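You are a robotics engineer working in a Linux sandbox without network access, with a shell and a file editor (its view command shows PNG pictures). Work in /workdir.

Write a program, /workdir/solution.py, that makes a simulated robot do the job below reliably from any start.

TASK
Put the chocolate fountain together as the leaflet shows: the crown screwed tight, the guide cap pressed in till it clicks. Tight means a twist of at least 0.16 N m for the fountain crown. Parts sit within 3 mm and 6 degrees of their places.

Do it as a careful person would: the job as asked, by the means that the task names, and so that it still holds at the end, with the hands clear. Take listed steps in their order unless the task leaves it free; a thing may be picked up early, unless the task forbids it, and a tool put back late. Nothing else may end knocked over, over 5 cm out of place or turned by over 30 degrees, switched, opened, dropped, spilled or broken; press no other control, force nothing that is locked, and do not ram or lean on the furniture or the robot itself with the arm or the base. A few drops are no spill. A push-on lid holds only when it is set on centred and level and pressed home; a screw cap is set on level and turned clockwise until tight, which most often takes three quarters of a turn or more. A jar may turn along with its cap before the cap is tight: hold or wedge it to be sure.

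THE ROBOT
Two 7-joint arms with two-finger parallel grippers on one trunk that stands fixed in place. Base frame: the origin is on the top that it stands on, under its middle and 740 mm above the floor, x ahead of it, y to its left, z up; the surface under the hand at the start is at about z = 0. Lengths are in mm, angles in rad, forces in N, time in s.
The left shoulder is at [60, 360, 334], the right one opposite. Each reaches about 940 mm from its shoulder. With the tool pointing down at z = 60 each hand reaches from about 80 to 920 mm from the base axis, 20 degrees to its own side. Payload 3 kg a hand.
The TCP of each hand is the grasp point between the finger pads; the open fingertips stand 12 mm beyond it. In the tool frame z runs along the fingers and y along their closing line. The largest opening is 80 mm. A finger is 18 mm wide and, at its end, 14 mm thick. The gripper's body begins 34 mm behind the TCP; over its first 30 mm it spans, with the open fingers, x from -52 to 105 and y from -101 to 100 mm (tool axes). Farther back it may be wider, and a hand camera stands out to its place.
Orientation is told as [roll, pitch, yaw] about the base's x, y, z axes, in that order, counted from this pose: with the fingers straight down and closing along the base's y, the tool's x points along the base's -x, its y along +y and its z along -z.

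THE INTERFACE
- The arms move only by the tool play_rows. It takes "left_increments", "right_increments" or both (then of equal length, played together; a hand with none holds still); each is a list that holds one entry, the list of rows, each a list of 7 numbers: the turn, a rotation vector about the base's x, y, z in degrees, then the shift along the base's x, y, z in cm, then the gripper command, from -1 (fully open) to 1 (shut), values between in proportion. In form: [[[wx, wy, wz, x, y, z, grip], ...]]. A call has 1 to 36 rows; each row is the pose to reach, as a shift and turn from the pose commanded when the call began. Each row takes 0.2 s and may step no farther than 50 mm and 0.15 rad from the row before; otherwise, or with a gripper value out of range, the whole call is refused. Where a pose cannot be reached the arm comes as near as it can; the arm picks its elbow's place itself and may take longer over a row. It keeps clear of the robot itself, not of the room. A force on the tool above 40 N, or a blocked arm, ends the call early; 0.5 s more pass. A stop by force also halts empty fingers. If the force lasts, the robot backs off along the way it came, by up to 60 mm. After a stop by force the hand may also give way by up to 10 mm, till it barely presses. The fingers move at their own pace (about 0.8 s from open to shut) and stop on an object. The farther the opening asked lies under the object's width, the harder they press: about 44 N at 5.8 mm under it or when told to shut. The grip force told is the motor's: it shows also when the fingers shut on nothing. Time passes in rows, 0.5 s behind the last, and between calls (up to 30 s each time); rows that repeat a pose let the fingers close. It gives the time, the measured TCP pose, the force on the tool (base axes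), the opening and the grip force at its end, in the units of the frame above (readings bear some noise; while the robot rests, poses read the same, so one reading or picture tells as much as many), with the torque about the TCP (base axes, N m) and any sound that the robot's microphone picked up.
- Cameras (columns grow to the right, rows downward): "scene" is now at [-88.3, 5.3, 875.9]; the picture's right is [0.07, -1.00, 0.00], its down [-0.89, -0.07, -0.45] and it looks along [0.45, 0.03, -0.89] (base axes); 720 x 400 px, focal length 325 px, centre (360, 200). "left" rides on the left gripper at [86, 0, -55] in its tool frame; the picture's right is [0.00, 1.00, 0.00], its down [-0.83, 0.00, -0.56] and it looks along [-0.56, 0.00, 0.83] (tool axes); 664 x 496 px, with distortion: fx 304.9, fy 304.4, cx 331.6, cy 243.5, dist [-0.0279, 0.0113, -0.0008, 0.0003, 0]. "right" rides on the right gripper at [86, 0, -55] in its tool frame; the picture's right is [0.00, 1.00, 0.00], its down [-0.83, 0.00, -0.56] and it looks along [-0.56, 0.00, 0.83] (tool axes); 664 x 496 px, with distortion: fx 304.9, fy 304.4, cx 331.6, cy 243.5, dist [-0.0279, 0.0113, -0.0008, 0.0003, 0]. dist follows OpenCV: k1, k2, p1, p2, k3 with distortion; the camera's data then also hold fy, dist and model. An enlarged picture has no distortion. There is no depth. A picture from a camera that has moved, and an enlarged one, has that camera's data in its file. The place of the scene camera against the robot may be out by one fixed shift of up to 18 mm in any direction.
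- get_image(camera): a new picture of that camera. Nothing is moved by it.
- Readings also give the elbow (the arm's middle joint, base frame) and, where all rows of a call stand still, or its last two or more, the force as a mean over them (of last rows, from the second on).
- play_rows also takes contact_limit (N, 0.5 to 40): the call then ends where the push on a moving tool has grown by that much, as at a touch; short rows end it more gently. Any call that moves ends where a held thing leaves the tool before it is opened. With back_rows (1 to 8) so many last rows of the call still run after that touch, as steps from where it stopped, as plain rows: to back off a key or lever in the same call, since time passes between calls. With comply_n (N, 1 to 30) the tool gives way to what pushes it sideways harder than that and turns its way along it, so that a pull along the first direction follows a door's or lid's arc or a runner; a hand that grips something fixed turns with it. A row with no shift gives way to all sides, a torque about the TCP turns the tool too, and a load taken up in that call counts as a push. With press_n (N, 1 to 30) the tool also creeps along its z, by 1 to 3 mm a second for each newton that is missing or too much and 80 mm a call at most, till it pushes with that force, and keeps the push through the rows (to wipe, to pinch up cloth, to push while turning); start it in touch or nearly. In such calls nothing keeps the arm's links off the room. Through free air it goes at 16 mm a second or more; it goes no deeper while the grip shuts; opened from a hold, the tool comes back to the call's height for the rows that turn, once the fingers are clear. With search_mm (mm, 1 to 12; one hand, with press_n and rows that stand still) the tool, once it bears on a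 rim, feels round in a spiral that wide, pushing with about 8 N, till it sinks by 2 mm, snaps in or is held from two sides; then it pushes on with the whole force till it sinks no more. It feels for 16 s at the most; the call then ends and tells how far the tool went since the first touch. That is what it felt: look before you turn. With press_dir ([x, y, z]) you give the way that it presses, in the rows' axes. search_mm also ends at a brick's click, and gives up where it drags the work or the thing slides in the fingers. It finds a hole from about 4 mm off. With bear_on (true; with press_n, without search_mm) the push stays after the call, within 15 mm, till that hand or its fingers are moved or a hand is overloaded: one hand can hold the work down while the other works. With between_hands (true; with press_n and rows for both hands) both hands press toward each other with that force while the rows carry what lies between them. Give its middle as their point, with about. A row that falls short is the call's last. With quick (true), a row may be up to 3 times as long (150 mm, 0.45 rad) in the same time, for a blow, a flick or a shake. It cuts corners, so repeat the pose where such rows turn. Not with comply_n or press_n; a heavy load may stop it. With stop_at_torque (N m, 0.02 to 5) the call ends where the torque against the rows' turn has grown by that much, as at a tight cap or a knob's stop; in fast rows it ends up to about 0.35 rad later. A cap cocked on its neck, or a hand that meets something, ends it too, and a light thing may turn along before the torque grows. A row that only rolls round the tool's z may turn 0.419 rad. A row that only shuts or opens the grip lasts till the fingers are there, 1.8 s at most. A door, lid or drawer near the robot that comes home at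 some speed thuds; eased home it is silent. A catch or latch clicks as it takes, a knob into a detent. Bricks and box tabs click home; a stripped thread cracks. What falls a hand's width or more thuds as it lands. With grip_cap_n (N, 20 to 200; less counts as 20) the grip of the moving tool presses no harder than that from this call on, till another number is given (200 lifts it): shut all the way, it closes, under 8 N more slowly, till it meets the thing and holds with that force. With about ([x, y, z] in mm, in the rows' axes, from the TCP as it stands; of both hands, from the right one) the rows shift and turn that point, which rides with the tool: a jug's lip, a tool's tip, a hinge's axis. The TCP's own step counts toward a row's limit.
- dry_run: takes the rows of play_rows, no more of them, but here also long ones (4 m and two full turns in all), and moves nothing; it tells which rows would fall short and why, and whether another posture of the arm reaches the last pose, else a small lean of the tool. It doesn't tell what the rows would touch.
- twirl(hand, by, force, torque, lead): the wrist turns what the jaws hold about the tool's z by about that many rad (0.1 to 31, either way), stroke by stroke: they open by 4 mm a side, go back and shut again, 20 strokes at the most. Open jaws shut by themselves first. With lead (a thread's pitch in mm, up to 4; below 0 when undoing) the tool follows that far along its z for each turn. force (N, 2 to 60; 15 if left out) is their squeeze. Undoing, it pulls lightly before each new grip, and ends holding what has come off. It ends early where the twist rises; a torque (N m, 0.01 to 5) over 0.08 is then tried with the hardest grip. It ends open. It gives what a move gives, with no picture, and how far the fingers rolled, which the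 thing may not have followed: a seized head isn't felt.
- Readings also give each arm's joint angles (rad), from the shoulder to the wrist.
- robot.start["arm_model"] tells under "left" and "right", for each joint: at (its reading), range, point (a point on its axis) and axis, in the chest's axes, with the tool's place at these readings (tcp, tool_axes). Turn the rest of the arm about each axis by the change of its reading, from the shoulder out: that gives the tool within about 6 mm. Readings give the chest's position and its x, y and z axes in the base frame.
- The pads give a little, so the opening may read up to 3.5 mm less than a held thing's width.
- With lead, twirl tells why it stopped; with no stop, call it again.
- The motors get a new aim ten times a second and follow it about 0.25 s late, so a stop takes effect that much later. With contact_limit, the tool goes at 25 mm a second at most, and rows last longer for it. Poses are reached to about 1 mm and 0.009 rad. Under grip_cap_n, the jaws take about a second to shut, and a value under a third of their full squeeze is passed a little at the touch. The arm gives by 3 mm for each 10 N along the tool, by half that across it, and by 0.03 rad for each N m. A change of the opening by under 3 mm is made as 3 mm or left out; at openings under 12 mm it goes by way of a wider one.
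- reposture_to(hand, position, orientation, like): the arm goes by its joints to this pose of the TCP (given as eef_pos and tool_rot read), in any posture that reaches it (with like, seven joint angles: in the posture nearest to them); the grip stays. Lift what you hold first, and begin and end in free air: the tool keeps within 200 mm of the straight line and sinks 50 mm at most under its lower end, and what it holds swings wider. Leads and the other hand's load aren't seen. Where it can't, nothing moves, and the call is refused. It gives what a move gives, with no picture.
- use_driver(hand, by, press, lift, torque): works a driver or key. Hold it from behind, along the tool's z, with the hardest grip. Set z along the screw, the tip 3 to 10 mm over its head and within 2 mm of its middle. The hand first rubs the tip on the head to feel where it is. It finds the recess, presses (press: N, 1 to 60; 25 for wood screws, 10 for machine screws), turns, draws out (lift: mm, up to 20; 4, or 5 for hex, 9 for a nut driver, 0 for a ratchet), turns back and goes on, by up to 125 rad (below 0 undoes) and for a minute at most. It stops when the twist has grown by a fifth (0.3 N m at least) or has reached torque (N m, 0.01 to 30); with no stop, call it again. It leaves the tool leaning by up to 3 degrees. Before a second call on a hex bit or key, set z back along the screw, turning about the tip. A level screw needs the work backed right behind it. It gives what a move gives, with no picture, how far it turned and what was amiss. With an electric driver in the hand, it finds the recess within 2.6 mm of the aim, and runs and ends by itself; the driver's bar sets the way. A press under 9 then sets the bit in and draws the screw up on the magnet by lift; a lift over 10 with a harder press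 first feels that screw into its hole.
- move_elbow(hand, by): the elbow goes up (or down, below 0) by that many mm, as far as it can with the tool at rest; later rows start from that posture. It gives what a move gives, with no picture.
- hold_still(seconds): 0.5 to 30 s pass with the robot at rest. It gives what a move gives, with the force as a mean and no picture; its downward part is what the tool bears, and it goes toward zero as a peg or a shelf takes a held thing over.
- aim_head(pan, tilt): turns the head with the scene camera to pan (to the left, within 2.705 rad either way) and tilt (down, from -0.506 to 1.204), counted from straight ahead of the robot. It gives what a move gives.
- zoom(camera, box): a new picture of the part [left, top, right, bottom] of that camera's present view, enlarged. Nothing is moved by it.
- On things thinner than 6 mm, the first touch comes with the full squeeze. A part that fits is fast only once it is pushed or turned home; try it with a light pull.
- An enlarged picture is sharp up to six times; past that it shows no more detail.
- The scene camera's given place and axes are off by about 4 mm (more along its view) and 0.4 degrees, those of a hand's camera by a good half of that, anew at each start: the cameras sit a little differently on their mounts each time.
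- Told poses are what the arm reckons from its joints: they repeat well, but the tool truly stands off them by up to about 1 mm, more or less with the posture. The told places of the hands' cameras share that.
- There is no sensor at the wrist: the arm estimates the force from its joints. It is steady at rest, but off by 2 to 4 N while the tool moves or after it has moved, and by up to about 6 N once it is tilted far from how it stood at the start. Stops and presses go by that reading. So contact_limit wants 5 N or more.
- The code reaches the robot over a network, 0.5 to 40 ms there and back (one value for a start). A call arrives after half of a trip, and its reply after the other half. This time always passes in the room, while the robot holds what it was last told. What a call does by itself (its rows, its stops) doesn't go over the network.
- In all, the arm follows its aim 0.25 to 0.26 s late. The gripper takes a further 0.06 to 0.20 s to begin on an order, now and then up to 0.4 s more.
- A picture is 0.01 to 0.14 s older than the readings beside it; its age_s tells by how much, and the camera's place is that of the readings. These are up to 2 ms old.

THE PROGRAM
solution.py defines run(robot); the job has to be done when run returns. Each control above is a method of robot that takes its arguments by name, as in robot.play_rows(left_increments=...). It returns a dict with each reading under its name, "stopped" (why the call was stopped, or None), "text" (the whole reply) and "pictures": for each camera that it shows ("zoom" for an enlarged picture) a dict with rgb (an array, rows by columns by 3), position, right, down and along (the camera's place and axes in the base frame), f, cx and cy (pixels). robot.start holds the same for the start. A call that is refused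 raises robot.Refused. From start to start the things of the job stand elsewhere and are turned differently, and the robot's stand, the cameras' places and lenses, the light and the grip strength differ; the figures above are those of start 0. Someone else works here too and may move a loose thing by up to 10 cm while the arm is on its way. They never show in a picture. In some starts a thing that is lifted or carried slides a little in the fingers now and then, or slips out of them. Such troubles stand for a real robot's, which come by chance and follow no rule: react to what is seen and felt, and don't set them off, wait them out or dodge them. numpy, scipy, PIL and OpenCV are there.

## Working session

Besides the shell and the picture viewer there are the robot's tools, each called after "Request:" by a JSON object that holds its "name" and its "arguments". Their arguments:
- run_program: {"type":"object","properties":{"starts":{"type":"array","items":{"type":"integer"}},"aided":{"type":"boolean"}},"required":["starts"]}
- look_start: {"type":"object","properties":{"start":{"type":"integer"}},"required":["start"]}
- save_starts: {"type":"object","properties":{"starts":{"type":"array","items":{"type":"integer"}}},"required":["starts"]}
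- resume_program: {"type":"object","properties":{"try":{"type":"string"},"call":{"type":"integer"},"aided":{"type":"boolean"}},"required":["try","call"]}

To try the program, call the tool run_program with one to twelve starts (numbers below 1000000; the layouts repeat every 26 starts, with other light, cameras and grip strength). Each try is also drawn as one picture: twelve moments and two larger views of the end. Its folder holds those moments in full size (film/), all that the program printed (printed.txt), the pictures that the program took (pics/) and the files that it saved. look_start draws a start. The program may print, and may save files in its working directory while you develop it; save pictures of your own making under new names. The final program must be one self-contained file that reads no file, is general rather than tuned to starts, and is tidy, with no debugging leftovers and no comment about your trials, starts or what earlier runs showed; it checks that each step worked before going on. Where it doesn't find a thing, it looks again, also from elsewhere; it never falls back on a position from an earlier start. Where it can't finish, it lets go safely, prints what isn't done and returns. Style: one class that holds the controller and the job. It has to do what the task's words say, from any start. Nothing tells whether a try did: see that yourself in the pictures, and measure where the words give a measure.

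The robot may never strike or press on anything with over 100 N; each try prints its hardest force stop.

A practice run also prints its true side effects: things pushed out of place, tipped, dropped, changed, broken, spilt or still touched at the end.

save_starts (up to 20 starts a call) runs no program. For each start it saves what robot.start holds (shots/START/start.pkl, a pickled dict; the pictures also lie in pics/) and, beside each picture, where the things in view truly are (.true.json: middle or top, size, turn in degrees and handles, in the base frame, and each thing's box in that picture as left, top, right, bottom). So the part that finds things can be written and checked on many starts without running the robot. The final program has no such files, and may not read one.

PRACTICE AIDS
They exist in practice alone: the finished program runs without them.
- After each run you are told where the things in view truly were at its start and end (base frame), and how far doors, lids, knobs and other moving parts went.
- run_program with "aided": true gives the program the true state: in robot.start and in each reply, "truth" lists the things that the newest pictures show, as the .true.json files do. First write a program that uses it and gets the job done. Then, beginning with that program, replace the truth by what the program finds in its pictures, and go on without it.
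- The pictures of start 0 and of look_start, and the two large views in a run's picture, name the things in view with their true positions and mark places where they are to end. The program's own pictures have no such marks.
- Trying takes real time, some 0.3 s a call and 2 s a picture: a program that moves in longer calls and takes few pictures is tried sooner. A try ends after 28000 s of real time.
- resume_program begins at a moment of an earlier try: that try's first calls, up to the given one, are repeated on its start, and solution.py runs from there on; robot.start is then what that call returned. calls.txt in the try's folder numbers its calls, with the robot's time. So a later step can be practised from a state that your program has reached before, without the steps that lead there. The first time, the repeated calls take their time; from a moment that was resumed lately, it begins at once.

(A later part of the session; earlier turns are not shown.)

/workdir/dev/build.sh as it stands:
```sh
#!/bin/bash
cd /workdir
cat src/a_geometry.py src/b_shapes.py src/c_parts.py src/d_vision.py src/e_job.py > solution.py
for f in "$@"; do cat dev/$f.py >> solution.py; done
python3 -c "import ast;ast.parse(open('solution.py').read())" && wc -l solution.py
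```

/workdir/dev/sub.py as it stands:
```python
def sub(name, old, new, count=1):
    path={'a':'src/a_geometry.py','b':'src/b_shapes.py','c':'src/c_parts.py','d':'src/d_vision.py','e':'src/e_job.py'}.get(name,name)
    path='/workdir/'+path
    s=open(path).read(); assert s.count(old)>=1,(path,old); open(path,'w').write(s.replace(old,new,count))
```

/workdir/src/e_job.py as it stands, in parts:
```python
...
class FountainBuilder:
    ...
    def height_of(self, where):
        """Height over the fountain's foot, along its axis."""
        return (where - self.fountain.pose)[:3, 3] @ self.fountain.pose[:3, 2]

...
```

```bash
cd /workdir && sed -n 401,800p src/e_job.py
```

```text
        shape, fountain, guesses = part.shape, self.fountain, fallen(part.shape, self.grounded(places))
        for _ in range(2):
            fit = search(views, shape, guesses, grid(42, 2.5), ANY_WAY_UP, cropped=False)
            if fit.quality < 0.48:
                break
            if self.examine(part, fit.pose, 0.62):
                return True
            for view in views:
                view.known.append((shape, fit.pose))
        view = self.overlook(apply(fountain.pose, 70 * Z), roll, 120)
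        view.traced.append((fountain.shape, fountain.pose))
        ring = apply(fountain.pose, 50 * round_about_z(np.arange(6) * np.pi / 3)[0])
        fit = search([view], shape, fallen(shape, ring, fountain), grid(30, 2.5), ANY_WAY_UP, cropped=False)
        return fit.quality > 0.42 and self.examine(part, fit.pose, 0.62)

    def overlook(self, place, roll=None, radius=190):
        """A view from high over a place; with no roll given, from where the fountain doesn't hide it."""
        self.turn_to(place)
        if roll is None:
            offset = (self.fountain.pose[:3, 3] - place)[:2]
            facing = wrap(self.arm.side * (heading(offset) - tool_yaw(self.arm, place, 0)))
            roll = np.clip(facing, -1.8, 1.8) if 40 < np.linalg.norm(offset) < 200 else 0.8
        self.travel(self.viewpoint(place, 310 + (self.held.grip if self.held else 0), 60, roll))
        return self.look(place, radius)

    def turn_to(self, place):
        if not self.held:
            self.use(min(self.arms, key=lambda arm: effort(arm, place) + 0.3 * (arm is not self.arm)))

    def viewpoint(self, place, height, back, roll=0.8, part=None):
        """A pose in easy reach from which the hand's camera sees a place, and the part that is there."""
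        options = []
        for turn, further, rise in product(roll + np.linspace(-3, 3, 13), (0, 50, 100, 150), (0, 35, 90)):
            tool = stance(self.arm, pose((*place[:2], rise)), height, turn) @ pose(X * (back + further))
            cost = 2 * strain(self.arm, tool) + abs(turn - roll) + further / 50 + rise / 25
            options.append((cost + (12 * self.screened(tool, place, part) if part else 0), self.arm, tool))
        return self.easiest(options, 80).tool

    def screened(self, tool, place, part):
        """The share of a part at a place that other things hide from the hand's camera."""
        marks = place + part.shape.radius * round_about_z(np.arange(5) * 0.4 * np.pi)[0]
        sight = np.linspace(marks, (tool @ self.lens[self.arm.name].mount)[:3, 3], 12)[1:]
        return np.mean((self.from_things(sight.reshape(-1, 3), part).reshape(-1, 5) < 2).any(0))

    def calibrate(self):
        """Seen from three sides, a part seems to shift by the error in the camera's given place."""
        def worth(thing):
            awkward = strain(self.arm, stance(self.arm, thing.pose, 210, 0)) > 1 or thing.pose[2, 2] < 0.9995
            return thing.shape.radius - 100 * awkward

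        mark = max((thing for thing in [self.fountain] + self.loose() if thing.seen), key=worth)
        rough, rates, places = mark.pose[:2, 3].copy(), [], []
        for roll in (1.6, 0, -1.6):
            self.travel(stance(self.arm, pose(mark.pose[:3, 3]), max(165, mark.shape.height + 60), roll), 80)
            self.inspect(mark, 25, (-5, 0, 5))
            rates.append(np.hstack([np.eye(3)[:, :2], self.tool()[:3, :3]]))
            places.append(mark.pose[:3, 3] - BOARD_TOP * Z)
        solution, misfit = np.linalg.lstsq(np.vstack(rates), np.hstack(places), rcond=None)[:2]
        if misfit[0] > 6:
            raise RuntimeError(f"the {mark.shape.name} did not keep still")
        if all(arm.lens_error is None for arm in self.arms):  # the head camera is out by much the same everywhere
            for _, where in [(BOARD, self.board)] + self.solids(mark):
                where[:2, 3] += solution[:2] - rough
        self.arm.lens_error, mark.pose[:3, 3] = solution[2:], (*solution[:2], BOARD_TOP)

    # ------------------------------------------------------------ measuring things

    def close_ups(self, thing, where, slack=10):
        """A view of the whole thing and, for the auger, a closer one of its flight's end."""
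        shape, others = thing.shape, self.solids(thing)
        views = [self.look(middle(shape, where), bulk(shape) + slack, others)]
        if shape is AUGER:
            views.append(self.look(apply(where, Z * (shape.height - 20)), 18 + slack, others))
        return views

    def inspect(self, thing, slack=10, rises=(0,), enough=0.55):
        """Measures a thing that stands under the hand. Returns how well it matched."""
        shape, doubt, shifts = thing.shape, (3, 3, 0.1, 0.2), grid(slack, 1.5)
        views, place = self.close_ups(thing, thing.pose, slack), [middle(shape, thing.pose)]
        fit = measure(views, shape, spun(shape, [moved(thing.pose, rise * Z) for rise in rises]), shifts, doubt)
        if fit.match < 0.75:
            other = measure(views, shape, upright(shape, place) + leaning(shape, place), shifts, doubt)
            fit = max(fit, other, key=lambda fit: fit.match)
        thing.seen = thing.exact = fit.match > enough
        if not thing.seen:
            raise RuntimeError(f"the {shape.name} is not where it was")
        thing.pose = levelled(views, shape, fit.pose)
        return fit.match

    def examine(self, part, guess, enough):
        """Works out from two sides how a part lies. Says whether it is there."""
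        shape, place, views = part.shape, middle(part.shape, guess), []
        self.turn_to(place)
        for roll in (0.9, -0.9):
            self.travel(self.viewpoint(place, place[2] + bulk(shape) + 70, 0, roll, part), 80)
            views.append(self.look(place, bulk(shape) + 16, self.solids(part)))
        under = self.grounded(place[None])
        guesses = [guess] + fallen(shape, under)
        if apart(place, self.fountain.pose[:3, 3]) < BASE.radius + bulk(shape):
            guesses += fallen(shape, under, self.fountain)
        fit = attitude(views, shape, guesses)
        part.seen = part.exact = fit.match > enough
        if part.seen:
            part.pose = levelled(views, shape, fit.pose)
        return part.seen

    def inspect_hold(self):
        """Measures how the held part sits in the fingers, where it may have slid and swung. Says whether it could."""
        shape, tool = self.held.shape, self.tool()
        where, (across, closing, along) = tool @ self.hold, tool[:3, :3].T
        views = self.close_ups(self.held, where)
        fit = measure(views, shape, [where], box((-2, -2, -2), (2, 2, 2), 1), (1, 1, 0.015, 0.1))
        if fit.match < 0.85:
            for sway, reach in ((0.2, 6 + shape.height / 7), (0.04, 4)):
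                guesses = [moved(where, side * closing, tip * closing, tool[:3, 3])
                           for tip, side in product(np.linspace(-sway, sway, 21), (-1.2, 0, 1.2))]
                where = search(views[:1], shape, guesses, grid(reach, 1, across, along), (1, 1, 0.03, 0.01)).pose
            slid = measure(views, shape, [where], grid(1, 1), (1, 1, 0.03, 0.1))
            fit = slid if slid.match > fit.match + 0.03 else fit
        if fit.match > 0.55:
            self.hold = np.linalg.inv(tool) @ fit.pose
        return fit.match > 0.55

    def inspect_top(self, located):
        """Measures where the fountain's top is. Says whether it was there."""
        fountain, axis = self.fountain, self.fountain.pose[:3, 2]
        load = [(self.held.shape, self.tool() @ self.hold)]
        view = self.look(apply(fountain.pose, Z * (fountain.shape.height - 12)), 28, load)
        fit = measure([view], fountain.shape, [fountain.pose], grid(6, 1), (2, 0.3, 1e-4, 0.1))
        if (located or fit.match > 0.4) and 0 < len(self.fitted) <= 3:
            self.check_drive(view, fit.pose)
        fountain.seen = fountain.exact = fit.match > 0.4
        if fountain.seen:
            top = apply(fit.pose, Z * fountain.shape.height)
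            where = moved(fit.pose, turn=swing(fit.pose[:3, 2], axis), about=top)
            fountain.pose = moved(where, -self.height_of(where) * axis)
        return fountain.seen

    def check_drive(self, view, foot):
        """The coupling or the auger may be knocked off before the tiers are on. Then the steps are gone over again."""
        part = self.fitted[:2][-1]
        view.solids += [(later.shape, foot @ pose(Z * later.seat)) for later in self.fitted[2:]]
        if measure([view], part.shape, [foot @ pose(Z * part.seat)], grid(2, 0.5), (1, 0.3, 1e-3, 0.1)).match < 0.62:
            self.parts, self.fitted = self.fitted + self.parts, []
            self.fountain.shape, self.fountain.exact, part.seen = BASE, False, False
            raise RuntimeError(f"the {part.shape.name} is off its seat")

    def inspect_seat(self, part):
        """Measures a part that has been set on the fountain, from a second side if need be."""
        fountain, axis, roll = self.fountain, self.fountain.pose[:3, 2], roll_of(self.arm, self.tool())
        seat, best = moved(part.pose, -self.rise(part) * axis), 0.55
        seats = [seat, pose(apply(fountain.pose, Z * part.seat), swing(seat[:3, 2], axis)) @ moved(seat, -seat[:3, 3])]
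        top = apply(fountain.pose, Z * max(part.seat + part.shape.height, fountain.shape.height))
        part.seen = False
        for turn in (roll, roll - np.copysign(1.5, roll)):
            if best < 0.7:
                self.travel(self.viewpoint(top, top[2] + 30, 30, turn), 80)
                shifts = box((-1, -1, -3), (1, 1, 13), 0.8) @ fountain.pose[:3, :3].T
                fit = measure(self.close_ups(part, seat, 14), part.shape, seats, shifts, (0.5, 2, 0.01, 0.1))
                if fit.match > best and np.linalg.norm(np.cross(fit.pose[:3, 3] - top, axis)) < 3.5:
                    part.pose, part.seen, best = fit.pose, True, fit.match

    def is_seated(self, part, tolerance):
        self.inspect_seat(part)
        seated = part.seen and self.rise(part) < tolerance
        if seated and part.shape is AUGER:  # from now on its flight tells the fountain's yaw
            yaw = heading(part.pose[:3, 0] @ self.fountain.pose[:3, :3])
            self.fountain.pose = self.fountain.pose @ pose(turn=Z * yaw)
        return seated

    def learn_lens(self, camera, reply, carrier):
        view = view_of(reply["pictures"][camera])
        mount = pose(view.eye)
        mount[:3, :3] = view.axes
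        self.lens[camera] = Record(mount=np.linalg.inv(carrier) @ mount, focal=view.focal, centre=view.centre,
                                   size=np.array(view.rgb.shape[1::-1]))

    def look(self, place, radius, solids=(), camera=None):
        """An enlarged view of a ball, from the working hand's camera unless another is named."""
        lens, carrier = self.lens[camera or self.arm.name], pose() if camera else self.tool()
        local = apply(np.linalg.inv(carrier @ lens.mount), place)
        scale = lens.focal / max(local[2], 1)
        half = lens.size / 2 * np.clip(2 * radius * scale / lens.size[1], 1 / 6, 0.99)
        centre = np.clip(lens.centre + local[:2] * scale, half, lens.size - half)
        corners = np.hstack([centre - half, centre + half]).tolist()
        view = view_of(self.call("zoom", camera=camera or self.arm.name, box=corners)["pictures"]["zoom"])
        view.solids += solids
        if not camera:
            view.solids += [(FINGER, carrier @ pose((0, side * (self.gap() / 2 + 8), -PALM))) for side in (-1, 1)]
            if self.arm.lens_error is not None:
                view.eye -= carrier[:3, :3] @ self.arm.lens_error
        return view

    # ------------------------------------------------------------ keeping clear

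    def easiest(self, options, opening, but=None, body=HAND):
        """The best of some (cost, arm, tool pose), counting also strain, turning and lack of room."""
        plans, best = [], Record(cost=np.inf, arm=self.arm, tool=self.tool(), opening=opening)
        for cost, arm, tool in options:
            turn, stretch = abs(roll_of(arm, tool) - roll_of(arm, self.tool(arm))), strain(arm, tool)
            cost += stretch + 0.1 * turn + BARRED * (stretch > 2.4)
            plans.append(Record(cost=cost, arm=arm, tool=tool, opening=opening))
        for plan in sorted(plans, key=lambda plan: plan.cost):
            if plan.cost >= best.cost:
                break
            room = self.room(plan.arm, plan.tool, opening, but, body)
            plan.cost += 0.02 * max(0, 25 - room) ** 2 + BARRED * (room < 1.5)
            if plan.cost < min(best.cost, BARRED) and plan.tool[2, 2] > -0.95:
                plan.cost += BARRED * (not self.reaches(plan.arm, plan.tool))
            best = min(best, plan, key=lambda plan: plan.cost)
        return best

    def reaches(self, arm, tool):
        start = self.tool(arm)
        way = arc(arm, start, moved(tool, 80 * Z))[3::3] + [moved(tool, 80 * Z), tool]
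        text = self.call("dry_run", **self.rows(arm, start, way))["text"]
        return "fall short" not in text or arm is not self.arm and "other arm" in text

    def loose(self):
        return [part for part in self.parts if part is not self.held]

    def solids(self, but=None):
        return self.fixtures + [(thing.shape, thing.pose) for thing in [self.fountain] + self.loose()
                                if thing.pose is not None and thing is not but]

    def room(self, arm, tool, opening, but=None, body=HAND):
        """The gap that the hand and the forearm leave to everything else. Flat ground needs less of it."""
        body, wrist = apply(tool, body), wrist_of(arm, tool)
        half = (arm.shoulder - wrist) / 2
        forearm = half + np.sqrt(max(LINK ** 2 - half @ half, 0)) * Z
        inward = arm.side * unit(np.cross(forearm, tool[:3, 2]))  # the forearm bulges to that side
        balls = wrist + [0 * Z, 62 * inward, 55 * inward + 0.3 * forearm, 0.3 * forearm, 0.55 * forearm]
        points = np.vstack([body, apply(tool, fingers(opening)), balls])
        girth = np.repeat([0, 58], [len(points) - len(balls), len(balls)])
        return min((self.from_things(points, but) - girth).min(), self.from_trunk(body).min(),
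                   2.5 * (body - self.grounded(body))[:, 2].min())

    def from_things(self, points, but=None):
        return np.min([np.full(len(points), 500)] + [distance(*solid, points) for solid in self.solids(but)], axis=0)

    def from_trunk(self, points):
        """Distance from the head's mast and from the pedestals, which widen into the shoulders."""
        girth = np.interp(points[:, 2], (180, 260), (108, 135))
        return np.min([apart(points, 0) - 45] + [apart(points, arm.shoulder) - girth for arm in self.arms], axis=0)

    def clear_height(self, tool, lowest, margin):
        """The first height from the lowest up where the hand and its load have a margin, else the roomiest."""
        body = np.vstack([HAND, skeleton(self.held.shape, self.hold)]) if self.held else HAND
        opening, options = max(self.gap(), self.arm.opening), []
        for height in np.arange(lowest, max(440, lowest + 1), 15):
            room = self.room(self.arm, moved(tool, (height - tool[2, 3]) * Z), opening, body=body)
            if room > margin:
                return height
            options.append((height / 100 - room, height))
        return min(options)[1]

    # ------------------------------------------------------------ moving

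    def use(self, arm):
        for self.arm in self.arms:
            if self.arm is not arm or self.twisted():
                self.park()
        self.arm = arm
        if arm.lens_error is None and any(thing.seen for thing in [self.fountain] + self.loose()):
            self.calibrate()

    def park(self):
        """Swings the arm aside, and further round if the other may need the room at its shoulder."""
        arm, twisted = self.arm, self.twisted()
        crowded = any(part.seen and apart(part.pose[:3, 3], arm.shoulder) < 280 for part in self.parts)
        bearing = 1.5 if crowded else 0.7
        if twisted or arm.side * heading(self.tool()[:3, 3] - arm.shoulder) < bearing - 0.1:
            self.travel(stance(arm, pose(arm.shoulder, Z * arm.side * bearing) @ pose(520 * X), 20, 0.8))
        if twisted:
            with suppress(RuntimeError):
                self.call("reposture_to", hand=arm.name, position=list(self.readings[arm.name + "_eef_pos"]),
                          orientation=list(self.readings[arm.name + "_tool_rot"]), like=[-bearing, *EASY_JOINTS])

    def twisted(self):
        """Whether the upper arm has wound round so far that the elbow will swing sideways and down."""
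        return abs(self.readings[self.arm.name + "_joint angles"][2]) > 1.25

    def travel(self, goal, opening=None):
        """Goes to a pose by a way that keeps clear of everything. A part is carried no higher than it must be."""
        ends, way = np.array([self.tool()[:3, 3], goal[:3, 3]]), arc(self.arm, self.tool(), goal)
        self.arm.opening = opening or self.arm.opening
        away = np.array([apart(ends, tool[:3, 3]) for tool in way])
        lows = [ends[:, 2].min() if self.held else tool[2, 3] for tool in way]
        margins = np.minimum(35, 8 + away.min(1) / 3)
        rises = [self.clear_height(tool, low, margin) - low for tool, low, margin in zip(way, lows, margins)]
        heights = lows + maximum_filter1d(rises, 3)
        if self.held:
            heights = np.maximum(heights, (ends[:, 2] - 4 * np.maximum(away - 90, 0)).max(1))
        heights = np.minimum(np.maximum.accumulate(heights), np.maximum.accumulate(heights[::-1])[::-1])
        self.move([moved(tool, (height - tool[2, 3]) * Z) for tool, height in zip(way, heights)] + [goal])

    def move(self, way, step=45):
        """A move through free air that has to arrive."""
        stopped = self.follow(way, step, rest=1)
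        if stopped or np.linalg.norm((self.tool() - way[-1])[:3, 3]) > 10:
            raise RuntimeError(f"the {self.arm.name} hand did not get there ({stopped or 'out of reach'})")

    def settle(self, goal):
        for _ in range(2):
            shift, turn = (self.tool() - goal)[:3, 3], turn_between(self.tool(), goal)
            if np.linalg.norm(shift) > 0.4 or np.linalg.norm(turn) > 0.005:
                self.follow([goal])

    def feel_way(self, goal):
        """Moves slowly till the goal or a touch. Returns how much of the way is left."""
        left = np.inf
        while left > 2.5:
            before, stopped = left, self.follow([goal], 4.9, contact_limit=7)
            left = np.linalg.norm((self.tool() - goal)[:3, 3])
            if not stopped or before - left < 1.5:
                break
        return left

    def spin(self, yaw, **options):
        """Rolls the tool about its own axis, anticlockwise as seen from above."""
        start = self.tool()
        way = [start @ pose(turn=-Z * turn) for turn in np.linspace(0, yaw, 2 + int(abs(yaw) / 0.35))[1:]]
        stopped = self.follow(way, turn_step=0.4, rest=1, **options)
        if stopped and "torque grew" not in stopped:
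            raise RuntimeError("the hand was stopped while turning")

    def follow(self, way, step=45, turn_step=0.14, rest=0, **options):
        """Plays a way of tool poses. Returns why it was stopped, if it was."""
        poses = [self.tool()]
        for goal in way:
            last = poses[-1]
            shift, turn = (goal - last)[:3, 3], turn_between(last, goal)
            count = 1 + int(max(np.linalg.norm(shift) / step, np.linalg.norm(turn) / turn_step))
            poses += [moved(last, shift * share, turn * share) for share in np.arange(1, count + 1) / count]
        poses += poses[-1:] * rest
        for first in range(0, len(poses) - 1, 36):
            rows = self.rows(self.arm, poses[first], poses[first + 1:first + 37])
            stopped = self.call("play_rows", **rows, **options)["stopped"]
            if self.held and (self.gap() < EMPTY or "left the tool" in (stopped or "")):
                self.lose_part()
            if stopped:
                return stopped
        return None

    def lose_part(self):
        """A part that slips out over the fountain's axis may have landed on its seat; else it is on the ground."""
        part, self.held = self.held, None
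        part.pose, part.seen = self.tool() @ self.hold, False
        if not self.on_axis(part):
            part.pose = pose(self.grounded(part.pose[None, :3, 3])[0])
        raise RuntimeError(f"the {part.shape.name} slipped out")

    @staticmethod
    def rows(arm, origin, way):
        rows = [[*np.degrees(turn_between(origin, where)), *(where - origin)[:3, 3] / 10, 1 - arm.opening / 40]
                for where in way]
        return {arm.name + "_increments": [np.array(rows).tolist()]}

    def set_opening(self, opening):
        self.arm.opening = opening
        self.follow([self.tool()])

    def call(self, name, **arguments):
        try:
            reply = getattr(self.robot, name)(**arguments)
        except self.robot.Refused as refusal:
            raise RuntimeError(f"{name} was refused ({refusal})") from refusal
        self.readings.update(reply)
        if self.parts and any(line.startswith("heard") and "snap" in line for line in reply["text"].splitlines()):
            self.parts[0].clicked = True
        return reply

    def tool(self, arm=None):
        name = (arm or self.arm).name
        turn = Rotation.from_euler("xyz", self.readings[name + "_tool_rot"]).as_rotvec()
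        return pose(self.readings[name + "_eef_pos"], turn) @ DOWN

    def gap(self):
        return self.readings[self.arm.name + "_finger_gap"]


def run(robot):
    FountainBuilder(robot).run()
```

```bash
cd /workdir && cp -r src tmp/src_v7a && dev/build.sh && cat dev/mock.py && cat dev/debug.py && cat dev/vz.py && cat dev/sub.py
```

```text
1401 solution.py
# kinematic stand-in: checks row limits, reach, clearance, sim time on all layouts.  usage: mock.py [fall] layouts
import pickle,sys,json,glob,time
exec(''.join(open(f'/workdir/src/{n}.py').read() for n in ('a_geometry','b_shapes','c_parts','d_vision','e_job')))
FALL='fall' in sys.argv; MOVE='move' in sys.argv; FAILS=[]
def truth(s):
    T={}
    for f in glob.glob(f'/workdir/shots/{s%26}/pics/*.true.json'):
        for t in json.load(open(f))['things']: T[(t['name'],tuple(t['centre']))]=t
    return list(T.values())
class Fake:
    class Refused(Exception): pass
    def __init__(s,n): s.start=pickle.load(open(f'/workdir/shots/{n}/start.pkl','rb')); s.t=0; s.worst=(99,''); s.strain=(0,''); s.calls=0; s.dry=0; s.chk=0
    def dry_run(s,**k):
        s.dry+=1; assert len(list(k.values())[0][0])<=36; return {'text':'every row is in reach'}
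    def play_rows(s,contact_limit=None,press_n=None,stop_at_torque=None,**k):
        c0=time.process_time()
        b=s.b; (key,(rows,)),=k.items(); h=b.arm.name; assert key.startswith(h) and len(rows)<=36; rows=rows[:1] if stop_at_torque else rows
        T0=last=b.tool(); s.calls+=1; s.t+=0.5+0.2*len(rows)
        for r in rows:
            T=moved(T0,np.array(r[3:6])*10,np.radians(r[:3])); w=turn_between(last,T); d=np.linalg.norm((T-last)[:3,3])
            assert d<=50 and (np.linalg.norm(w)<=0.15 or (d<1e-6 and np.linalg.norm(w)<0.419)),(d,w)
            st=strain(b.arm,T); s.strain=max(s.strain,(round(st,1),b.parts[0].shape.name if b.parts else '',h,tuple(T[:3,3].round())))
            if b.fountain.pose is not None and b.parts and np.linalg.norm((T-b.fountain.pose)[:2,3])>35:
                body=np.vstack([HAND,skeleton(b.held.shape,b.hold)]) if b.held and skeleton(b.held.shape,T@b.hold)[:,2].min()>25 and not contact_limit and d>12 else HAND
                s.worst=min(s.worst,(round(b.room(b.arm,T,b.gap(),getattr(b,'target',b.parts[0]),body)),b.parts[0].shape.name,h,tuple(T[:3,3].round())))
            last=T
        if press_n and len(rows)==5 and not getattr(b,'spinning',0): last=moved(last,-3*b.fountain.pose[:3,2])
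        if press_n and len(rows)>10 and b.parts[0].shape is CROWN: last=moved(last,-min(1.56,max(0,b.height_of(last)-237))*b.fountain.pose[:3,2])
        gap=(1-rows[-1][6])*40
        if gap==0 and b.parts: gap=(b.held or getattr(b,'target',b.parts[0])).width
        R=Rotation.from_matrix(last[:3,:3]@DOWN[:3,:3].T).as_euler('xyz'); s.chk+=time.process_time()-c0
        return {'stopped':None,'text':'heard: snap',h+'_eef_pos':last[:3,3],h+'_tool_rot':R,h+'_finger_gap':gap,h+'_force':[0,0,0]}
class Mock(FountainBuilder):
    def survey(s):
        for s.arm in s.arms: s.park()
        T=truth(s.n); B=[t for t in T if 'board' in t['name']][0]; s.board=pose((*B['centre'][:2],12),Z*np.radians(B['yaw']))
        L=[t for t in T if 'leaflet' in t['name']]
        s.fixtures=[(LEAFLET,pose((*L[0]['centre'][:2],0),Z*np.radians(L[0]['yaw'])) if L else s.board@pose((0,280,-12)))]
        for th in [s.fountain]+s.parts:
            t=[t for t in T if th.shape.name in t['name'] and t['size'][0]<200][0]; T.remove(t)
            u=apply(np.linalg.inv(s.board),t['centre']); out=s.board[:3,:3]@(X*np.sign(u[0]) if abs(u[0])-390>abs(u[1])-150 else Y*np.sign(u[1]))
            P=pose(t['centre'],np.cross(Z,out)*np.radians(t['tilt']))@pose(-Z*th.shape.height/2,Z*np.radians(t['yaw']))
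            if t['tilt']<2: P[2,3]=12
            th.pose,th.seen=P,True
        if FALL: s.fixtures.append((PEG,s.parts[1].pose))
    def install(s,part):
        if MOVE and not hasattr(part,'fell') and part.shape is not AUGER:
            part.fell=True; sh=part.shape
            for _ in range(500):
                p=part.pose[:3,3]+round_about_z(rng.uniform(0,7,1))[0][0]*rng.uniform(50,100)
                ring=s.grounded(p+sh.radius*round_about_z(np.arange(8)*0.785)[0])[:,2]
                if s.from_things(p[None]*(1,1,0),part)[0]>sh.radius+8 and ring.min()==ring.max() and s.from_trunk(p[None])[0]>sh.radius+20: part.pose=pose(s.grounded(p[None])[0]); break
        if FALL and not hasattr(part,'fell'):
            part.fell=True; sh=part.shape; inpan=rng.random()<0.3 and len(s.parts)>5
            for _ in range(200):
                p=s.fountain.pose[:3,3]+round_about_z(rng.uniform(0,7,1))[0][0]*(rng.uniform(30,45) if inpan else rng.uniform(90,250))
                if inpan or s.from_things(p[None],part)[0]>bulk(sh)+3 and s.grounded(p[None])[0,2]>0: break
            G=fallen(sh,s.grounded(p[None]),s.fountain if inpan else None); want={'drive coupling':(80,),'spacer':(90,),'crown':(80,180),'guide cap':(105,180)}.get(sh.name,(92,) if slender(sh) else (105,) if not inpan else (30,))
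            G=[g for g in G if min(abs(np.degrees(angle(g[:3,2],Z))-w) for w in want)<1]
            part.pose=G[rng.integers(len(G))]; s.log.append('\n   %s%s T%.0f:'%(sh.name,' PAN'*inpan,np.degrees(angle(part.pose[:3,2],Z))))
        try: FountainBuilder.install(s,part)
        except RuntimeError as e:
            if not (FALL or MOVE): raise
            s.log.append(part.shape.name)
            s.log.append('FAILED '+str(e)[:12]+' at %s r%.0f free %.0f'%(middle(part.shape,part.pose).round(),np.linalg.norm((middle(part.shape,part.pose)-s.fountain.pose[:3,3])[:2]),s.from_things(middle(part.shape,part.pose)[None],part)[0])); FAILS.append(pickle.dumps((s.n,[p.pose for p in s.parts],s.fountain.pose))); s.held=None; s.back_off()
    def look(s,*a,**k): s.pics+=1
    def take_stock(s,*a): pass
    def inspect(s,t,*a,**k): s.pics+=1; t.exact=True; return 1
    def examine(s,t,g,e):
        s.turn_to(g[:3,3]); p=middle(t.shape,g)
        for roll in (0.9,-0.9): s.travel(s.viewpoint(p,p[2]+bulk(t.shape)+70,0,roll),80)
        return True
    def inspect_hold(s): s.pics+=1; return True
    def inspect_top(s,located): s.pics+=1; return True
    def calibrate(s):
        FountainBuilder.calibrate(s); s.arm.lens_error=np.zeros(3)
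    def close_ups(s,part,where,slack): s.pics+=1; s.ret=where if part.shape is not CROWN or s.cr else moved(where,6*Z); s.cr|=part.shape is CROWN; return s
    def take(s,part):
        s.target=part; FountainBuilder.take(s,part); s.log.append('WAY'*(part is not s.parts[0])+s.arm.name[0].upper()+'*'*int(abs(s.hold[1,2])>0.1)+('%.0f'%(10*angle(s.hold[:3,2],-Z)) if angle(s.hold[:3,2],-Z)>0.1 else '')+('!%.0f'%r if (r:=s.room(s.arm,moved(s.tool(),-40*Z),part.width+18))<14 else ''))
    def set_aside(s):
        p=s.held; FountainBuilder.set_aside(s); tilt=angle(p.pose[:3,2],Z); s.log.append('>'+str(p.pose[:2,3].round().astype(int))+('t%.1f'%tilt if tilt>0.05 else ''))
        if tilt<0.8: p.pose=pose((*p.pose[:2,3],12))
        else:
            G=fallen(p.shape,s.grounded(middle(p.shape,p.pose)[None])); G=[g for g in G if 1.3<angle(g[:3,2],Z)<1.9]; p.pose=min(G,key=lambda g:angle(g[:3,2],p.pose[:3,2]))
def measure(b,*a): return Record(pose=b.ret,match=1)
for n in [int(a) for a in sys.argv[1:] if a.isdigit()]:
    rng=np.random.default_rng(n); N=n; n%=26; c0=time.process_time()
    f=Fake(n); b=Mock(f); f.b=b; b.n=n; b.pics=0; b.log=[]; b.cr=False; b.width=0
    import io,contextlib; o=io.StringIO()
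    with contextlib.redirect_stdout(o): b.run()
    print(N,'t%.0f cpu%.0f dry%d'%(f.t,time.process_time()-c0-f.chk,f.dry),' '.join(b.log),'| room',*f.worst[:3],[int(x) for x in f.worst[3]],'| strain',*f.strain[:3],[int(x) for x in f.strain[3]],'' if 'together' in o.getvalue() and 'again' not in o.getvalue() else o.getvalue()[:300],flush=True)


import time as _time, json as _json
_Base=FountainBuilder
_print=print; _LOG=open('log.txt','w')
def print(*a):
    _print(*a,file=_LOG,flush=True)
    if str(a[0]).startswith(('Trying','Stopped','The f','END','While','COAX','!!')): _print(*a)
def _f(v,n=1): return '['+' '.join(('%.'+str(n)+'f')%x for x in v)+']'
class FountainBuilder(_Base):
    def __init__(s,robot):
        s.n=0; s.T={}; s.t0=_time.time(); s.views=[]; s.fits=[]
        _Base.__init__(s,robot)
    def call(s,name,**k):
        r=_Base.call(s,name,**k); s.n+=1
        if name=='play_rows' and r[s.arm.name+'_elbow'][2]<400: print('   LOW ELBOW #%d'%s.n,s.arm.name,r[s.arm.name+'_elbow'],r[s.arm.name+'_eef_pos'])
        if 'short' in r['text'] and name!='dry_run': print('   SHORT #%d'%s.n,[l[:200] for l in r['text'].split('\n') if 'short' in l])
        if r.get('stopped') and 'grew' not in r['stopped'] and 'as much as was asked' not in r['stopped'] or 'thud' in r['text']: print('!! #%d'%s.n,(r['stopped'] or 'thud')[:160])
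        if name=='reposture_to': print('   REPOSTURE #%d'%s.n,s.arm.name,r[s.arm.name+'_joint angles'])
        if r.get('truth'):
            s.lastT=r['truth']
        extra=[l for l in r['text'].split('\n') if l.startswith('heard')]
        if name=='play_rows' and (r['stopped'] or extra or ('press_n' in k and len(list(k.values())[0][0])>6)):
            h=s.arm.name; print('   #%d'%s.n,{a:b for a,b in k.items() if 'incr' not in a},'pos',r[h+'_eef_pos'],'F',r[h+'_force'],'T',r[h+'_wrist_torque'],'gap',r[h+'_finger_gap'],('touch' if 'as much as was asked' in (r['stopped'] or '') else (r['stopped'] or '')[:200]),extra)
        return r
    def look(s,*a,**k):
        v=_Base.look(s,*a,**k); v.n=s.n; s.views.append(v); s.views=s.views[-4:]; return v
    def vs(s,tag,shape,where,height=None):
        key=shape.name.split()[-1] if 'tier' not in shape.name else shape.name
        if key=='fountain': key='base'; shape=BASE
        c=apply(where,Z*shape.height/2); out='%s #%d t%.0f %s %s tilt %.1f yaw %.1f m%s'%(tag,s.n,s.readings['time'],key,_f(where[:3,3]),np.degrees(angle(where[:3,2],Z)),np.degrees(heading(where[:3,0])),_f(_M[-1:],2))
        L=[t for t in getattr(s,'lastT',[]) if key in t['name']]
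        if L:
            t=min(L,key=lambda t:np.linalg.norm(c-t['centre'])); out+='  ERR %s tilt %.1f'%(_f(c-t['centre']),t['tilt'])
            if shape is BASE: out+=' TOP %s'%[_f((apply(where,Z*(t['centre'][2]-12))-t['centre'])[:2]) for t in s.lastT if 'tube' in t['name'] and np.linalg.norm((c-t['centre'])[:2])<30]
            if shape.keyed: out+=' yaw %.1f'%wrap(np.degrees(heading(where[:3,0]))-t['yaw']-(180 if shape.flight else 0),360 if shape.flight else 90)
        print(out)
    def take_stock(s,views,places,enough):
        _Base.take_stock(s,views,places,enough)
        print('stock #%d'%s.n,' '.join('%s%s%s'%(t.shape.name.split()[0 if 'tier' in t.shape.name else -1][:4],_f(t.pose[:2,3],0) if t.pose is not None else '',('' if t.seen else '?')+('T%.0f'%np.degrees(angle(t.pose[:3,2],Z)) if t.pose is not None and t.pose[2,2]<0.998 else '')) for t in [s.fountain]+s.parts),'real %.0f'%(_time.time()-s.t0))
    def examine(s,part,guess,enough):
        r=_Base.examine(s,part,guess,enough); s.vs('!! examine %s at %s ->'%(r,_f(middle(part.shape,guess),0)),part.shape,_A[-1]); return r
    def in_the_way(s,part):
        r=_Base.in_the_way(s,part); print('!! in the way of',part.shape.name,':',r.shape.name); return r
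    def set_aside(s):
        print('!! set aside #%d'%s.n,s.held.shape.name,'lean %.2f'%angle(s.hold[:3,2],-Z)); _Base.set_aside(s)
    def reaches(s,arm,tool):
        r=_Base.reaches(s,arm,tool); print('   reaches',arm.name,_f(tool[:3,3],0),_f(tool[:3,2],2),'roll %.1f'%roll_of(arm,tool),r); return r
    def inspect(s,thing,*a,**k):
        try: return _Base.inspect(s,thing,*a,**k)
        finally: s.vs('inspect',thing.shape,thing.pose)
    def inspect_hold(s):
        before=s.hold; n=len(_M)
        try: return _Base.inspect_hold(s)
        finally: print('   matches',_f(_M[n:],2)); _M.append(max(_M[n:]+[0])); s.vs('hold',s.held.shape,s.tool()@s.hold); print('    in hand',_f(s.hold[:3,3]),'was',_f(before[:3,3]),'axis',_f(np.degrees(s.hold[:2,2])),'gap',s.gap())
    def inspect_top(s,located):
        n=len(_M)
        try: return _Base.inspect_top(s,located)
        finally: print('   matches',_f(_M[n:],2)); _M.append(_M[n] if len(_M)>n else 0); s.vs('top',s.fountain.shape,s.fountain.pose)
    def inspect_seat(s,part):
        try: _Base.inspect_seat(s,part)
        finally:
            s.vs('seat %.1f'%s.rise(part),part.shape,part.pose)
            y={t['name']:t['yaw'] for t in getattr(s,'lastT',[])}
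            if 'fountain crown' in y and 'riser tube' in y and part.shape is CROWN: print('   crown rel yaw %.0f'%((y['fountain crown']-y['riser tube'])%360))
    def calibrate(s):
        _Base.calibrate(s); print('lens error',s.arm.name,_f(s.arm.lens_error,2))
    def plan_grasp(s,part,arms):
        p=_Base.plan_grasp(s,part,arms); h,t=p.arm,p.tool
        if len(arms)==1: print('grasp',h.name,'cost %.1f'%p.cost,'tool tilt %.2f'%angle(t[:3,2],-Z),'roll %.1f'%roll_of(h,t),'lean %.2f'%angle(-t[:3,2],part.pose[:3,2]),'room %.0f'%s.room(h,t,part.width+18,part),'strain %.1f'%strain(h,t),'elbow',s.readings[h.name+'_elbow'],'q',_f(s.readings[h.name+'_joint angles'],1))
        return p
    def wring(s,*a,**k):
        r=_Base.wring(s,*a,**k); print('   wring',_f(a),k,'->',_f(r)); return r
    def coax(s,goal):
        print('COAX at %.1f above goal'%(s.height_of(s.tool())-s.height_of(goal))); r=_Base.coax(s,goal); print('   left %.1f'%r); return r
    def release(s,up):
        print('release #%d at %.1f over seat'%(s.n,s.height_of(s.tool()@s.hold)-s.held.seat),'tilt %.2f'%angle((s.tool()@s.hold)[:3,2],Z),'F',s.readings[s.arm.name+'_force']); _Base.release(s,up)
    def run(s):
        try: _Base.run(s)
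        finally: print('END #%d t%.0f real %.0f'%(s.n,s.readings['time'],_time.time()-s.t0))
_M=[0]; _measure=measure
def measure(*a):
    r=_measure(*a); _M.append(r.match); return r
_A=[None]; _attitude=attitude
def attitude(*a):
    r=_attitude(*a); _M.append(r.match); _A.append(r.pose); return r
_search=search
def search(views,shape,guesses,shifts,doubt,cropped=True):
    r=_search(views,shape,guesses,shifts,doubt,cropped)
    if doubt is ANY_WAY_UP and not cropped: print('   rummage',shape.name,len(guesses),'q %.2f'%r.quality,_f(middle(shape,r.pose),0),'tilt %.0f'%np.degrees(angle(r.pose[:3,2],Z)))
    return r
import json,glob,sys,time
exec(open('/workdir/src/a_geometry.py').read()+open('/workdir/src/b_shapes.py').read()+open('/workdir/src/c_parts.py').read()+open('/workdir/src/d_vision.py').read())
def load(path):
    path=path[:-4] if path.endswith('.png') else path
    j=json.load(open(path+'.json')); rgb=cv2.imread(path+'.png')[:,:,::-1]
    return Record(rgb=np.float32(rgb),eye=np.array(j['position']),axes=np.column_stack([j['right'],j['down'],j['along']]),focal=j['f'],centre=np.array([j['cx'],j['cy']])-0.5,solids=[],known=[],traced=[],fields={},blurred={},path=path)
def truth(s):
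    T={}
    for f in glob.glob(f'/workdir/shots/{s%26}/pics/*.true.json'):
        j=json.load(open(f)); L=j if isinstance(j,list) else j['things']
        for t in L: T[(t['name'],tuple(t['centre']))]=t
    return list(T.values())
NAMES={'base':BASE,'coupling':COUPLING,'auger':AUGER,'tube':TUBE,'large':LARGE,'middle':MIDDLE,'small':SMALL,'spacer':SPACER,'crown':CROWN,'cap':CAP}
def draw(view,items,gamma=0.8,scale=1,n=300):
    im=np.ascontiguousarray((255*(view.rgb[:,:,::-1]/255)**gamma).astype(np.uint8))
    if scale!=1: im=cv2.resize(im,None,fx=scale,fy=scale,interpolation=cv2.INTER_CUBIC)
    for shape,where in items:
        o=outline(view,shape,where,n)
        for p,r in zip(o.pixels,o.rim): cv2.circle(im,tuple(int(x) for x in np.round(((p+0.5)*scale-0.5)*16)),12,(0,255,0) if r else (255,0,255),-1,cv2.LINE_AA,4)
    return im
def sheet(ims,cols,out='/workdir/tmp/s.png',scale=1):
    h=max(i.shape[0] for i in ims); w=max(i.shape[1] for i in ims)
    ims=[np.pad(i,((0,h-i.shape[0]),(0,w-i.shape[1]),(0,0))) for i in ims]
    while len(ims)%cols: ims.append(ims[0]*0)
    im=np.vstack([np.hstack(ims[r:r+cols]) for r in range(0,len(ims),cols)])
    cv2.imwrite(out,cv2.resize(im,None,fx=scale,fy=scale,interpolation=cv2.INTER_AREA) if scale!=1 else im)
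def pic(run,call,err=None):
    d='/workdir/runs/'+run; calls=[int(l.split()[0]) for l in open(d+'/calls.txt') if l.split()[-1]=='zoom']
    F=sorted(glob.glob(d+'/pics/*zoom.png'),key=lambda f:int(f.split('/')[-1].split('_')[0])); v=load(F[calls.index(call)])
    if err is not None: v.eye-=v.axes@np.linalg.inv(np.array([[0,1,0],[-0.83,0,-0.56],[-0.56,0,0.83]]).T)@err
    return v
STACK=[BASE]
for _s in STEPS: STACK.append(stacked(STACK[-1],_s[0],_s[3]))
def sub(name, old, new, count=1):
    path={'a':'src/a_geometry.py','b':'src/b_shapes.py','c':'src/c_parts.py','d':'src/d_vision.py','e':'src/e_job.py'}.get(name,name)
    path='/workdir/'+path
    s=open(path).read(); assert s.count(old)>=1,(path,old); open(path,'w').write(s.replace(old,new,count))
```

```bash
cd /workdir && export OMP_NUM_THREADS=1 && python3 - <<'E'
exec(open('dev/sub.py').read())
sub('dev/mock.py',"b.height_of(last)-237)","b.height_of(last)-231)")
E
time python3 dev/mock.py 0 4 15 14
```

```text
0 t362 cpu8 dry2 R R R R R R R R R R | room 13 middle tier right [392, -38, 275] | strain 1.3 small tier right [441, -29, 252] 
4 t390 cpu8 dry0 R R R L R R L L L L | room 13 middle tier right [453, -2, 275] | strain 1.3 small tier left [495, -30, 252] 
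15 t435 cpu7 dry2 R R R L >[425 281] R R R R R R L >[505 225] R | room 13 middle tier right [655, -217, 272] | strain 1.3 small tier right [661, -267, 248] 
14 t418 cpu13 dry25 R5 >[ 375 -216]t0.1 R L L1 L L L L5 >[576 261] L L L L | room 13 middle tier left [363, 15, 275] | strain 2.3 drive coupling right [362, -237, 159] 
real	0m43.755s
user	0m43.646s
sys	0m0.084s
```

```bash
cd /workdir && cat dev/x8.py && cat runs/040_start211/log.txt | cut -c1-220 | head -40; cat runs/039_start211/log.txt | cut -c1-220 | head -40
```

```text
# scratch: crown strokes from a resumed moment
class Probe(FountainBuilder):
    def __init__(s,robot):
        s.robot,s.readings,s.lens=robot,dict(robot.start),{}
        s.n=0; s.T={}; s.t0=_time.time(); s.views=[]; s.fits=[]; s.parts=[]; s.held=None
        s.arms=[Record(name=n,side=d,opening=36,lens_error=np.zeros(3),shoulder=np.array([60,360*d,334.])) for n,d in(('left',1),('right',-1))]
        s.arm=min(s.arms,key=lambda a:abs(s.tool(a)[1,3]))
    def tr(s,tag,pic=True):
        h=s.arm.name; T={}
        if pic:
            r=s.call('zoom',camera=h,box=[130,150,534,452]); T={n:t for t in r.get('truth',[]) for n in ('crown','tube','small','base') if n in t['name']}
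        R=s.readings
        _print('%s #%d'%(tag,s.n),_f(R[h+'_eef_pos']),_f(R[h+'_tool_rot'],3),'F',_f(R[h+'_force']),'T',_f(R[h+'_wrist_torque'],2),'gap',s.gap(),R[h+'_grip_force'],' '.join('%s%s y%.0f t%.0f'%(n[:2],_f(t['centre'],0),t['yaw'],t['tilt']) for n,t in T.items()))
    def stroke(s,start,force,stroke,comp=True,**limit):
        s.spin(s.arm.side*(roll_of(s.arm,start)-roll_of(s.arm,s.tool()))); s.settle(start)
        s.follow([s.tool()],rest=5,press_n=force)
        if force>20 and comp: s.follow([moved(s.tool(),-1.5*(s.tool()-start)[:3,3]*(1,1,0))],press_n=force)
        s.tr('  pressed %d'%force,False)
        s.spin(-stroke,press_n=force,**limit); s.tr('spun %.1f %s'%(s.arm.side*(roll_of(s.arm,start)-roll_of(s.arm,s.tool())),limit))
        s.follow([moved(s.tool(),(GIVE*force+6)*Z)])
    def run(s):
        start=moved(s.tool(),-4*Z); s.tr('start '+s.arm.name)
        s.follow([moved(start,12*Z)]); s.set_opening(6)
        for k in range(3): s.stroke(start,11,4.9)
        mid=start@pose(turn=Z*1.7)
        s.stroke(mid,30,1.5)
        for k in range(2): s.stroke(mid,30,1.5,stop_at_torque=0.256)
        s.stroke(start,30,4.9)
        s.stroke(start,30,4.9,False)
        s.tr('end')
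def run(robot): Probe(robot).run()
   #8 {'press_n': 11} pos [476.6, -59.6, 243.3] F [-3.7, 1.4, 9.7] T [-0.15, 0.0, 0.0] gap 4.6  []
   #15 {'press_n': 11} pos [478.5, -59.8, 243.4] F [-2.8, -0.7, 12.8] T [-0.06, 0.14, 0.06] gap 4.6  []
   #22 {'press_n': 11} pos [476.8, -59.1, 243.4] F [-1.8, -0.6, 10.3] T [-0.14, 0.16, 0.12] gap 4.6  []
   #37 {'press_n': 30, 'stop_at_torque': 0.256} pos [476.6, -60.3, 243.0] F [-1.3, 0.9, 3.1] T [-0.05, 0.05, 0.11] gap 3.5 stopped in row 3 (right hand): the torque grew by the amount asked; the commanded pose is now the
   #45 {'press_n': 30, 'stop_at_torque': 0.256} pos [476.5, -60.1, 243.5] F [-0.5, 1.0, 3.5] T [-0.02, 0.09, 0.03] gap 4.6 stopped in row 3 (right hand): the torque grew by the amount asked; the commanded pose is now the
   #53 {'press_n': 30} pos [476.2, -59.2, 242.4] F [-3.1, 1.8, 30.2] T [-0.35, 0.15, 0.2] gap 2.9  []
   #60 {'press_n': 30} pos [478.9, -58.8, 242.6] F [-5.6, -1.1, 30.3] T [-0.29, 0.13, 0.19] gap 2.8  []
   #5 {'press_n': 11} pos [477.6, -59.2, 242.1] F [-1.4, -0.2, 11.2] T [-0.27, -0.05, 0.15] gap 0.0  []
   #14 {'press_n': 11} pos [478.3, -59.7, 242.9] F [-2.5, 0.4, 12.0] T [0.02, -0.15, 0.12] gap 3.5  []
   #22 {'press_n': 11} pos [477.7, -59.5, 245.6] F [-1.5, 0.1, 10.6] T [-0.02, -0.12, 0.08] gap 7.6  []
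   #31 {'press_n': 11} pos [479.0, -59.7, 249.2] F [-1.0, -0.5, 11.2] T [-0.09, -0.14, 0.13] gap 12.0  []
```

```bash
cd /workdir && dev/build.sh debug
```

```text
1492 solution.py
```

Request:
{"name": "run_program", "arguments": {"starts": [216,219,211,249], "aided": true}}

```text
start 216: the program ran to its end; ended at 585 s after 343 calls; force stops 0; side effects: none; picture: runs/041_start216/film.png
truly, at the start (base frame, mm): fountain base middle [474.0, -49.0, 55.0], turned 84.0 degrees; drive coupling middle [641.0, -63.0, 25.0], turned -41.0 degrees; white auger middle [434.0, -228.0, 77.0], turned 90.0 degrees; riser tube middle [612.0, -232.0, 86.0], turned 161.0 degrees; large tier middle [434.0, 307.0, 30.0], turned -56.0 degrees; black spacer middle [475.0, -297.0, 22.0], turned -175.0 degrees; middle tier middle [431.0, 137.0, 30.0], turned 90.0 degrees; black spacer middle [589.0, -368.0, 22.0], turned -50.0 degrees; small tier middle [644.0, 79.0, 30.0], turned -103.0 degrees; fountain crown middle [562.0, 237.0, 25.0], turned 90.0 degrees; guide cap middle [558.0, 302.0, 27.0], turned 58.0 degrees; fountain board middle [505.0, -28.0, 12.0], turned 90.0 degrees; fountain leaflet middle [203.0, -46.0, 133.0], turned 86.0 degrees
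truly, at the end (base frame, mm): fountain base middle [474.0, -49.0, 55.0], turned 84.0 degrees; large tier middle [475.0, -49.0, 116.0], turned 137.0 degrees; middle tier middle [474.0, -49.0, 154.0], turned 174.0 degrees; black spacer middle [474.0, -49.0, 182.0], turned 57.0 degrees; small tier middle [474.0, -49.0, 192.0], turned -34.0 degrees; fountain crown middle [474.0, -49.0, 224.0], turned -81.0 degrees; guide cap middle [474.0, -49.0, 237.0], turned 22.0 degrees
!! #160 stopped in row 5 (right hand): the held thing left the tool; the commanded pose is now the measured one
Trying again: the middle tier slipped out.
The fountain is together: the crown is tight and the cap has clicked.
END #343 t585 real 2912

start 219: the program ran to its end; ended at 539 s after 317 calls; force stops 0; side effects: none; picture: runs/041_start219/film.png
truly, at the start (base frame, mm): fountain base middle [431.0, -103.0, 55.0], turned 99.0 degrees; drive coupling middle [638.0, -101.0, 25.0], turned 2.0 degrees; white auger middle [435.0, -230.0, 77.0], turned 90.0 degrees; riser tube middle [614.0, -196.0, 86.0], turned -49.0 degrees; large tier middle [440.0, 270.0, 30.0], turned 90.0 degrees; black spacer middle [577.0, -410.0, 22.0], turned 24.0 degrees; middle tier middle [460.0, 114.0, 30.0], turned -93.0 degrees; black spacer middle [391.0, -384.0, 22.0], turned 170.0 degrees; small tier middle [624.0, 318.0, 30.0], turned -122.0 degrees; fountain crown middle [566.0, 219.0, 25.0], turned -120.0 degrees; guide cap middle [545.0, 315.0, 27.0], turned 90.0 degrees; fountain board middle [505.0, -30.0, 12.0], turned 90.0 degrees; fountain leaflet middle [200.0, 54.0, 133.0], turned 95.0 degrees
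truly, at the end (base frame, mm): fountain base middle [431.0, -103.0, 55.0], turned 99.0 degrees; drive coupling middle [431.0, -103.0, 97.0], turned 9.0 degrees; riser tube middle [431.0, -103.0, 146.0], turned 86.0 degrees; large tier middle [431.0, -103.0, 116.0], turned -172.0 degrees; black spacer middle [431.0, -102.0, 182.0], turned -3.0 degrees; middle tier middle [432.0, -102.0, 154.0], turned 1.0 degrees; small tier middle [431.0, -102.0, 192.0], turned 116.0 degrees; fountain crown middle [431.0, -103.0, 224.0], turned -49.0 degrees; guide cap middle [431.0, -103.0, 237.0], turned 33.0 degrees
The fountain is together: the crown is tight and the cap has clicked.
END #317 t539 real 2878

start 211: the program ran to its end; ended at 603 s after 343 calls; force stops 1, the hardest at 40 N; side effects: none; picture: runs/041_start211/film.png
truly, at the start (base frame, mm): fountain base middle [475.0, -59.0, 55.0], turned -91.0 degrees; drive coupling middle [604.0, -58.0, 25.0], turned -8.0 degrees; white auger middle [444.0, -244.0, 77.0], turned 91.0 degrees; riser tube middle [408.0, -317.0, 86.0], turned 163.0 degrees; large tier middle [437.0, 256.0, 30.0], turned 91.0 degrees; black spacer middle [624.0, -184.0, 22.0], turned -151.0 degrees; middle tier middle [400.0, 124.0, 30.0], turned 85.0 degrees; black spacer middle [442.0, -408.0, 22.0], turned 95.0 degrees; small tier middle [618.0, 96.0, 30.0], turned -71.0 degrees; fountain crown middle [538.0, 217.0, 25.0], turned -11.0 degrees; guide cap middle [536.0, 287.0, 27.0], turned 175.0 degrees; fountain board middle [509.0, -42.0, 12.0], turned 91.0 degrees; fountain leaflet middle [193.0, -37.0, 133.0], turned 86.0 degrees
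truly, at the end (base frame, mm): fountain base middle [476.0, -59.0, 55.0], turned -91.0 degrees; drive coupling middle [476.0, -60.0, 97.0], turned -3.0 degrees; large tier middle [476.0, -60.0, 116.0], turned -121.0 degrees; black spacer middle [475.0, -59.0, 144.0], turned 104.0 degrees; middle tier middle [475.0, -59.0, 154.0], turned -46.0 degrees; black spacer middle [476.0, -59.0, 182.0], turned 132.0 degrees; small tier middle [476.0, -59.0, 192.0], turned -80.0 degrees; fountain crown middle [476.0, -59.0, 224.0], turned 129.0 degrees; guide cap middle [476.0, -59.0, 237.0], turned 135.0 degrees
!! set aside #32 drive coupling lean 0.37
!! #36 stopped in row 7 (right hand): the force on the tool passed its limit at 40 N (the readings are from after the stop); the commanded pose is now the measured one
The fountain is together: the crown is tight and the cap has clicked.
END #343 t603 real 3209

start 249: the program ran to its end; ended at 590 s after 344 calls; force stops 0; side effects: none; picture: runs/041_start249/film.png
truly, at the start (base frame, mm): fountain base middle [640.0, -268.0, 52.0], turned -177.0 degrees; drive coupling middle [619.0, -113.0, 25.0], turned 99.0 degrees; white auger middle [430.0, -226.0, 77.0], turned 91.0 degrees; riser tube middle [389.0, -368.0, 86.0], turned -33.0 degrees; large tier middle [466.0, 342.0, 30.0], turned 93.0 degrees; black spacer middle [558.0, -424.0, 18.0], turned -76.0 degrees; middle tier middle [393.0, 132.0, 30.0], turned -85.0 degrees; black spacer middle [473.0, -153.0, 22.0], turned -3.0 degrees; small tier middle [624.0, 69.0, 30.0], turned 163.0 degrees; fountain crown middle [522.0, 161.0, 25.0], turned 81.0 degrees; guide cap middle [562.0, 296.0, 27.0], turned -161.0 degrees; fountain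 board middle [497.0, -25.0, 12.0], turned 91.0 degrees; fountain leaflet middle [213.0, -80.0, 133.0], turned 88.0 degrees
truly, at the end (base frame, mm): fountain base middle [640.0, -267.0, 52.0], turned -177.0 degrees; large tier middle [647.0, -267.0, 113.0], turned -20.0 degrees; black spacer middle [654.0, -267.0, 178.0], turned 67.0 degrees; middle tier middle [651.0, -267.0, 151.0], turned -52.0 degrees; small tier middle [655.0, -267.0, 189.0], turned -85.0 degrees; fountain crown middle [658.0, -267.0, 220.0], turned -1.0 degrees; guide cap middle [659.0, -267.0, 234.0], turned 144.0 degrees
!! set aside #97 large tier lean 0.00
Trying again: the middle tier is not where it was.
!! set aside #305 guide cap lean 0.01
The fountain is together: the crown is tight and the cap has clicked.
END #344 t590 real 3221
```

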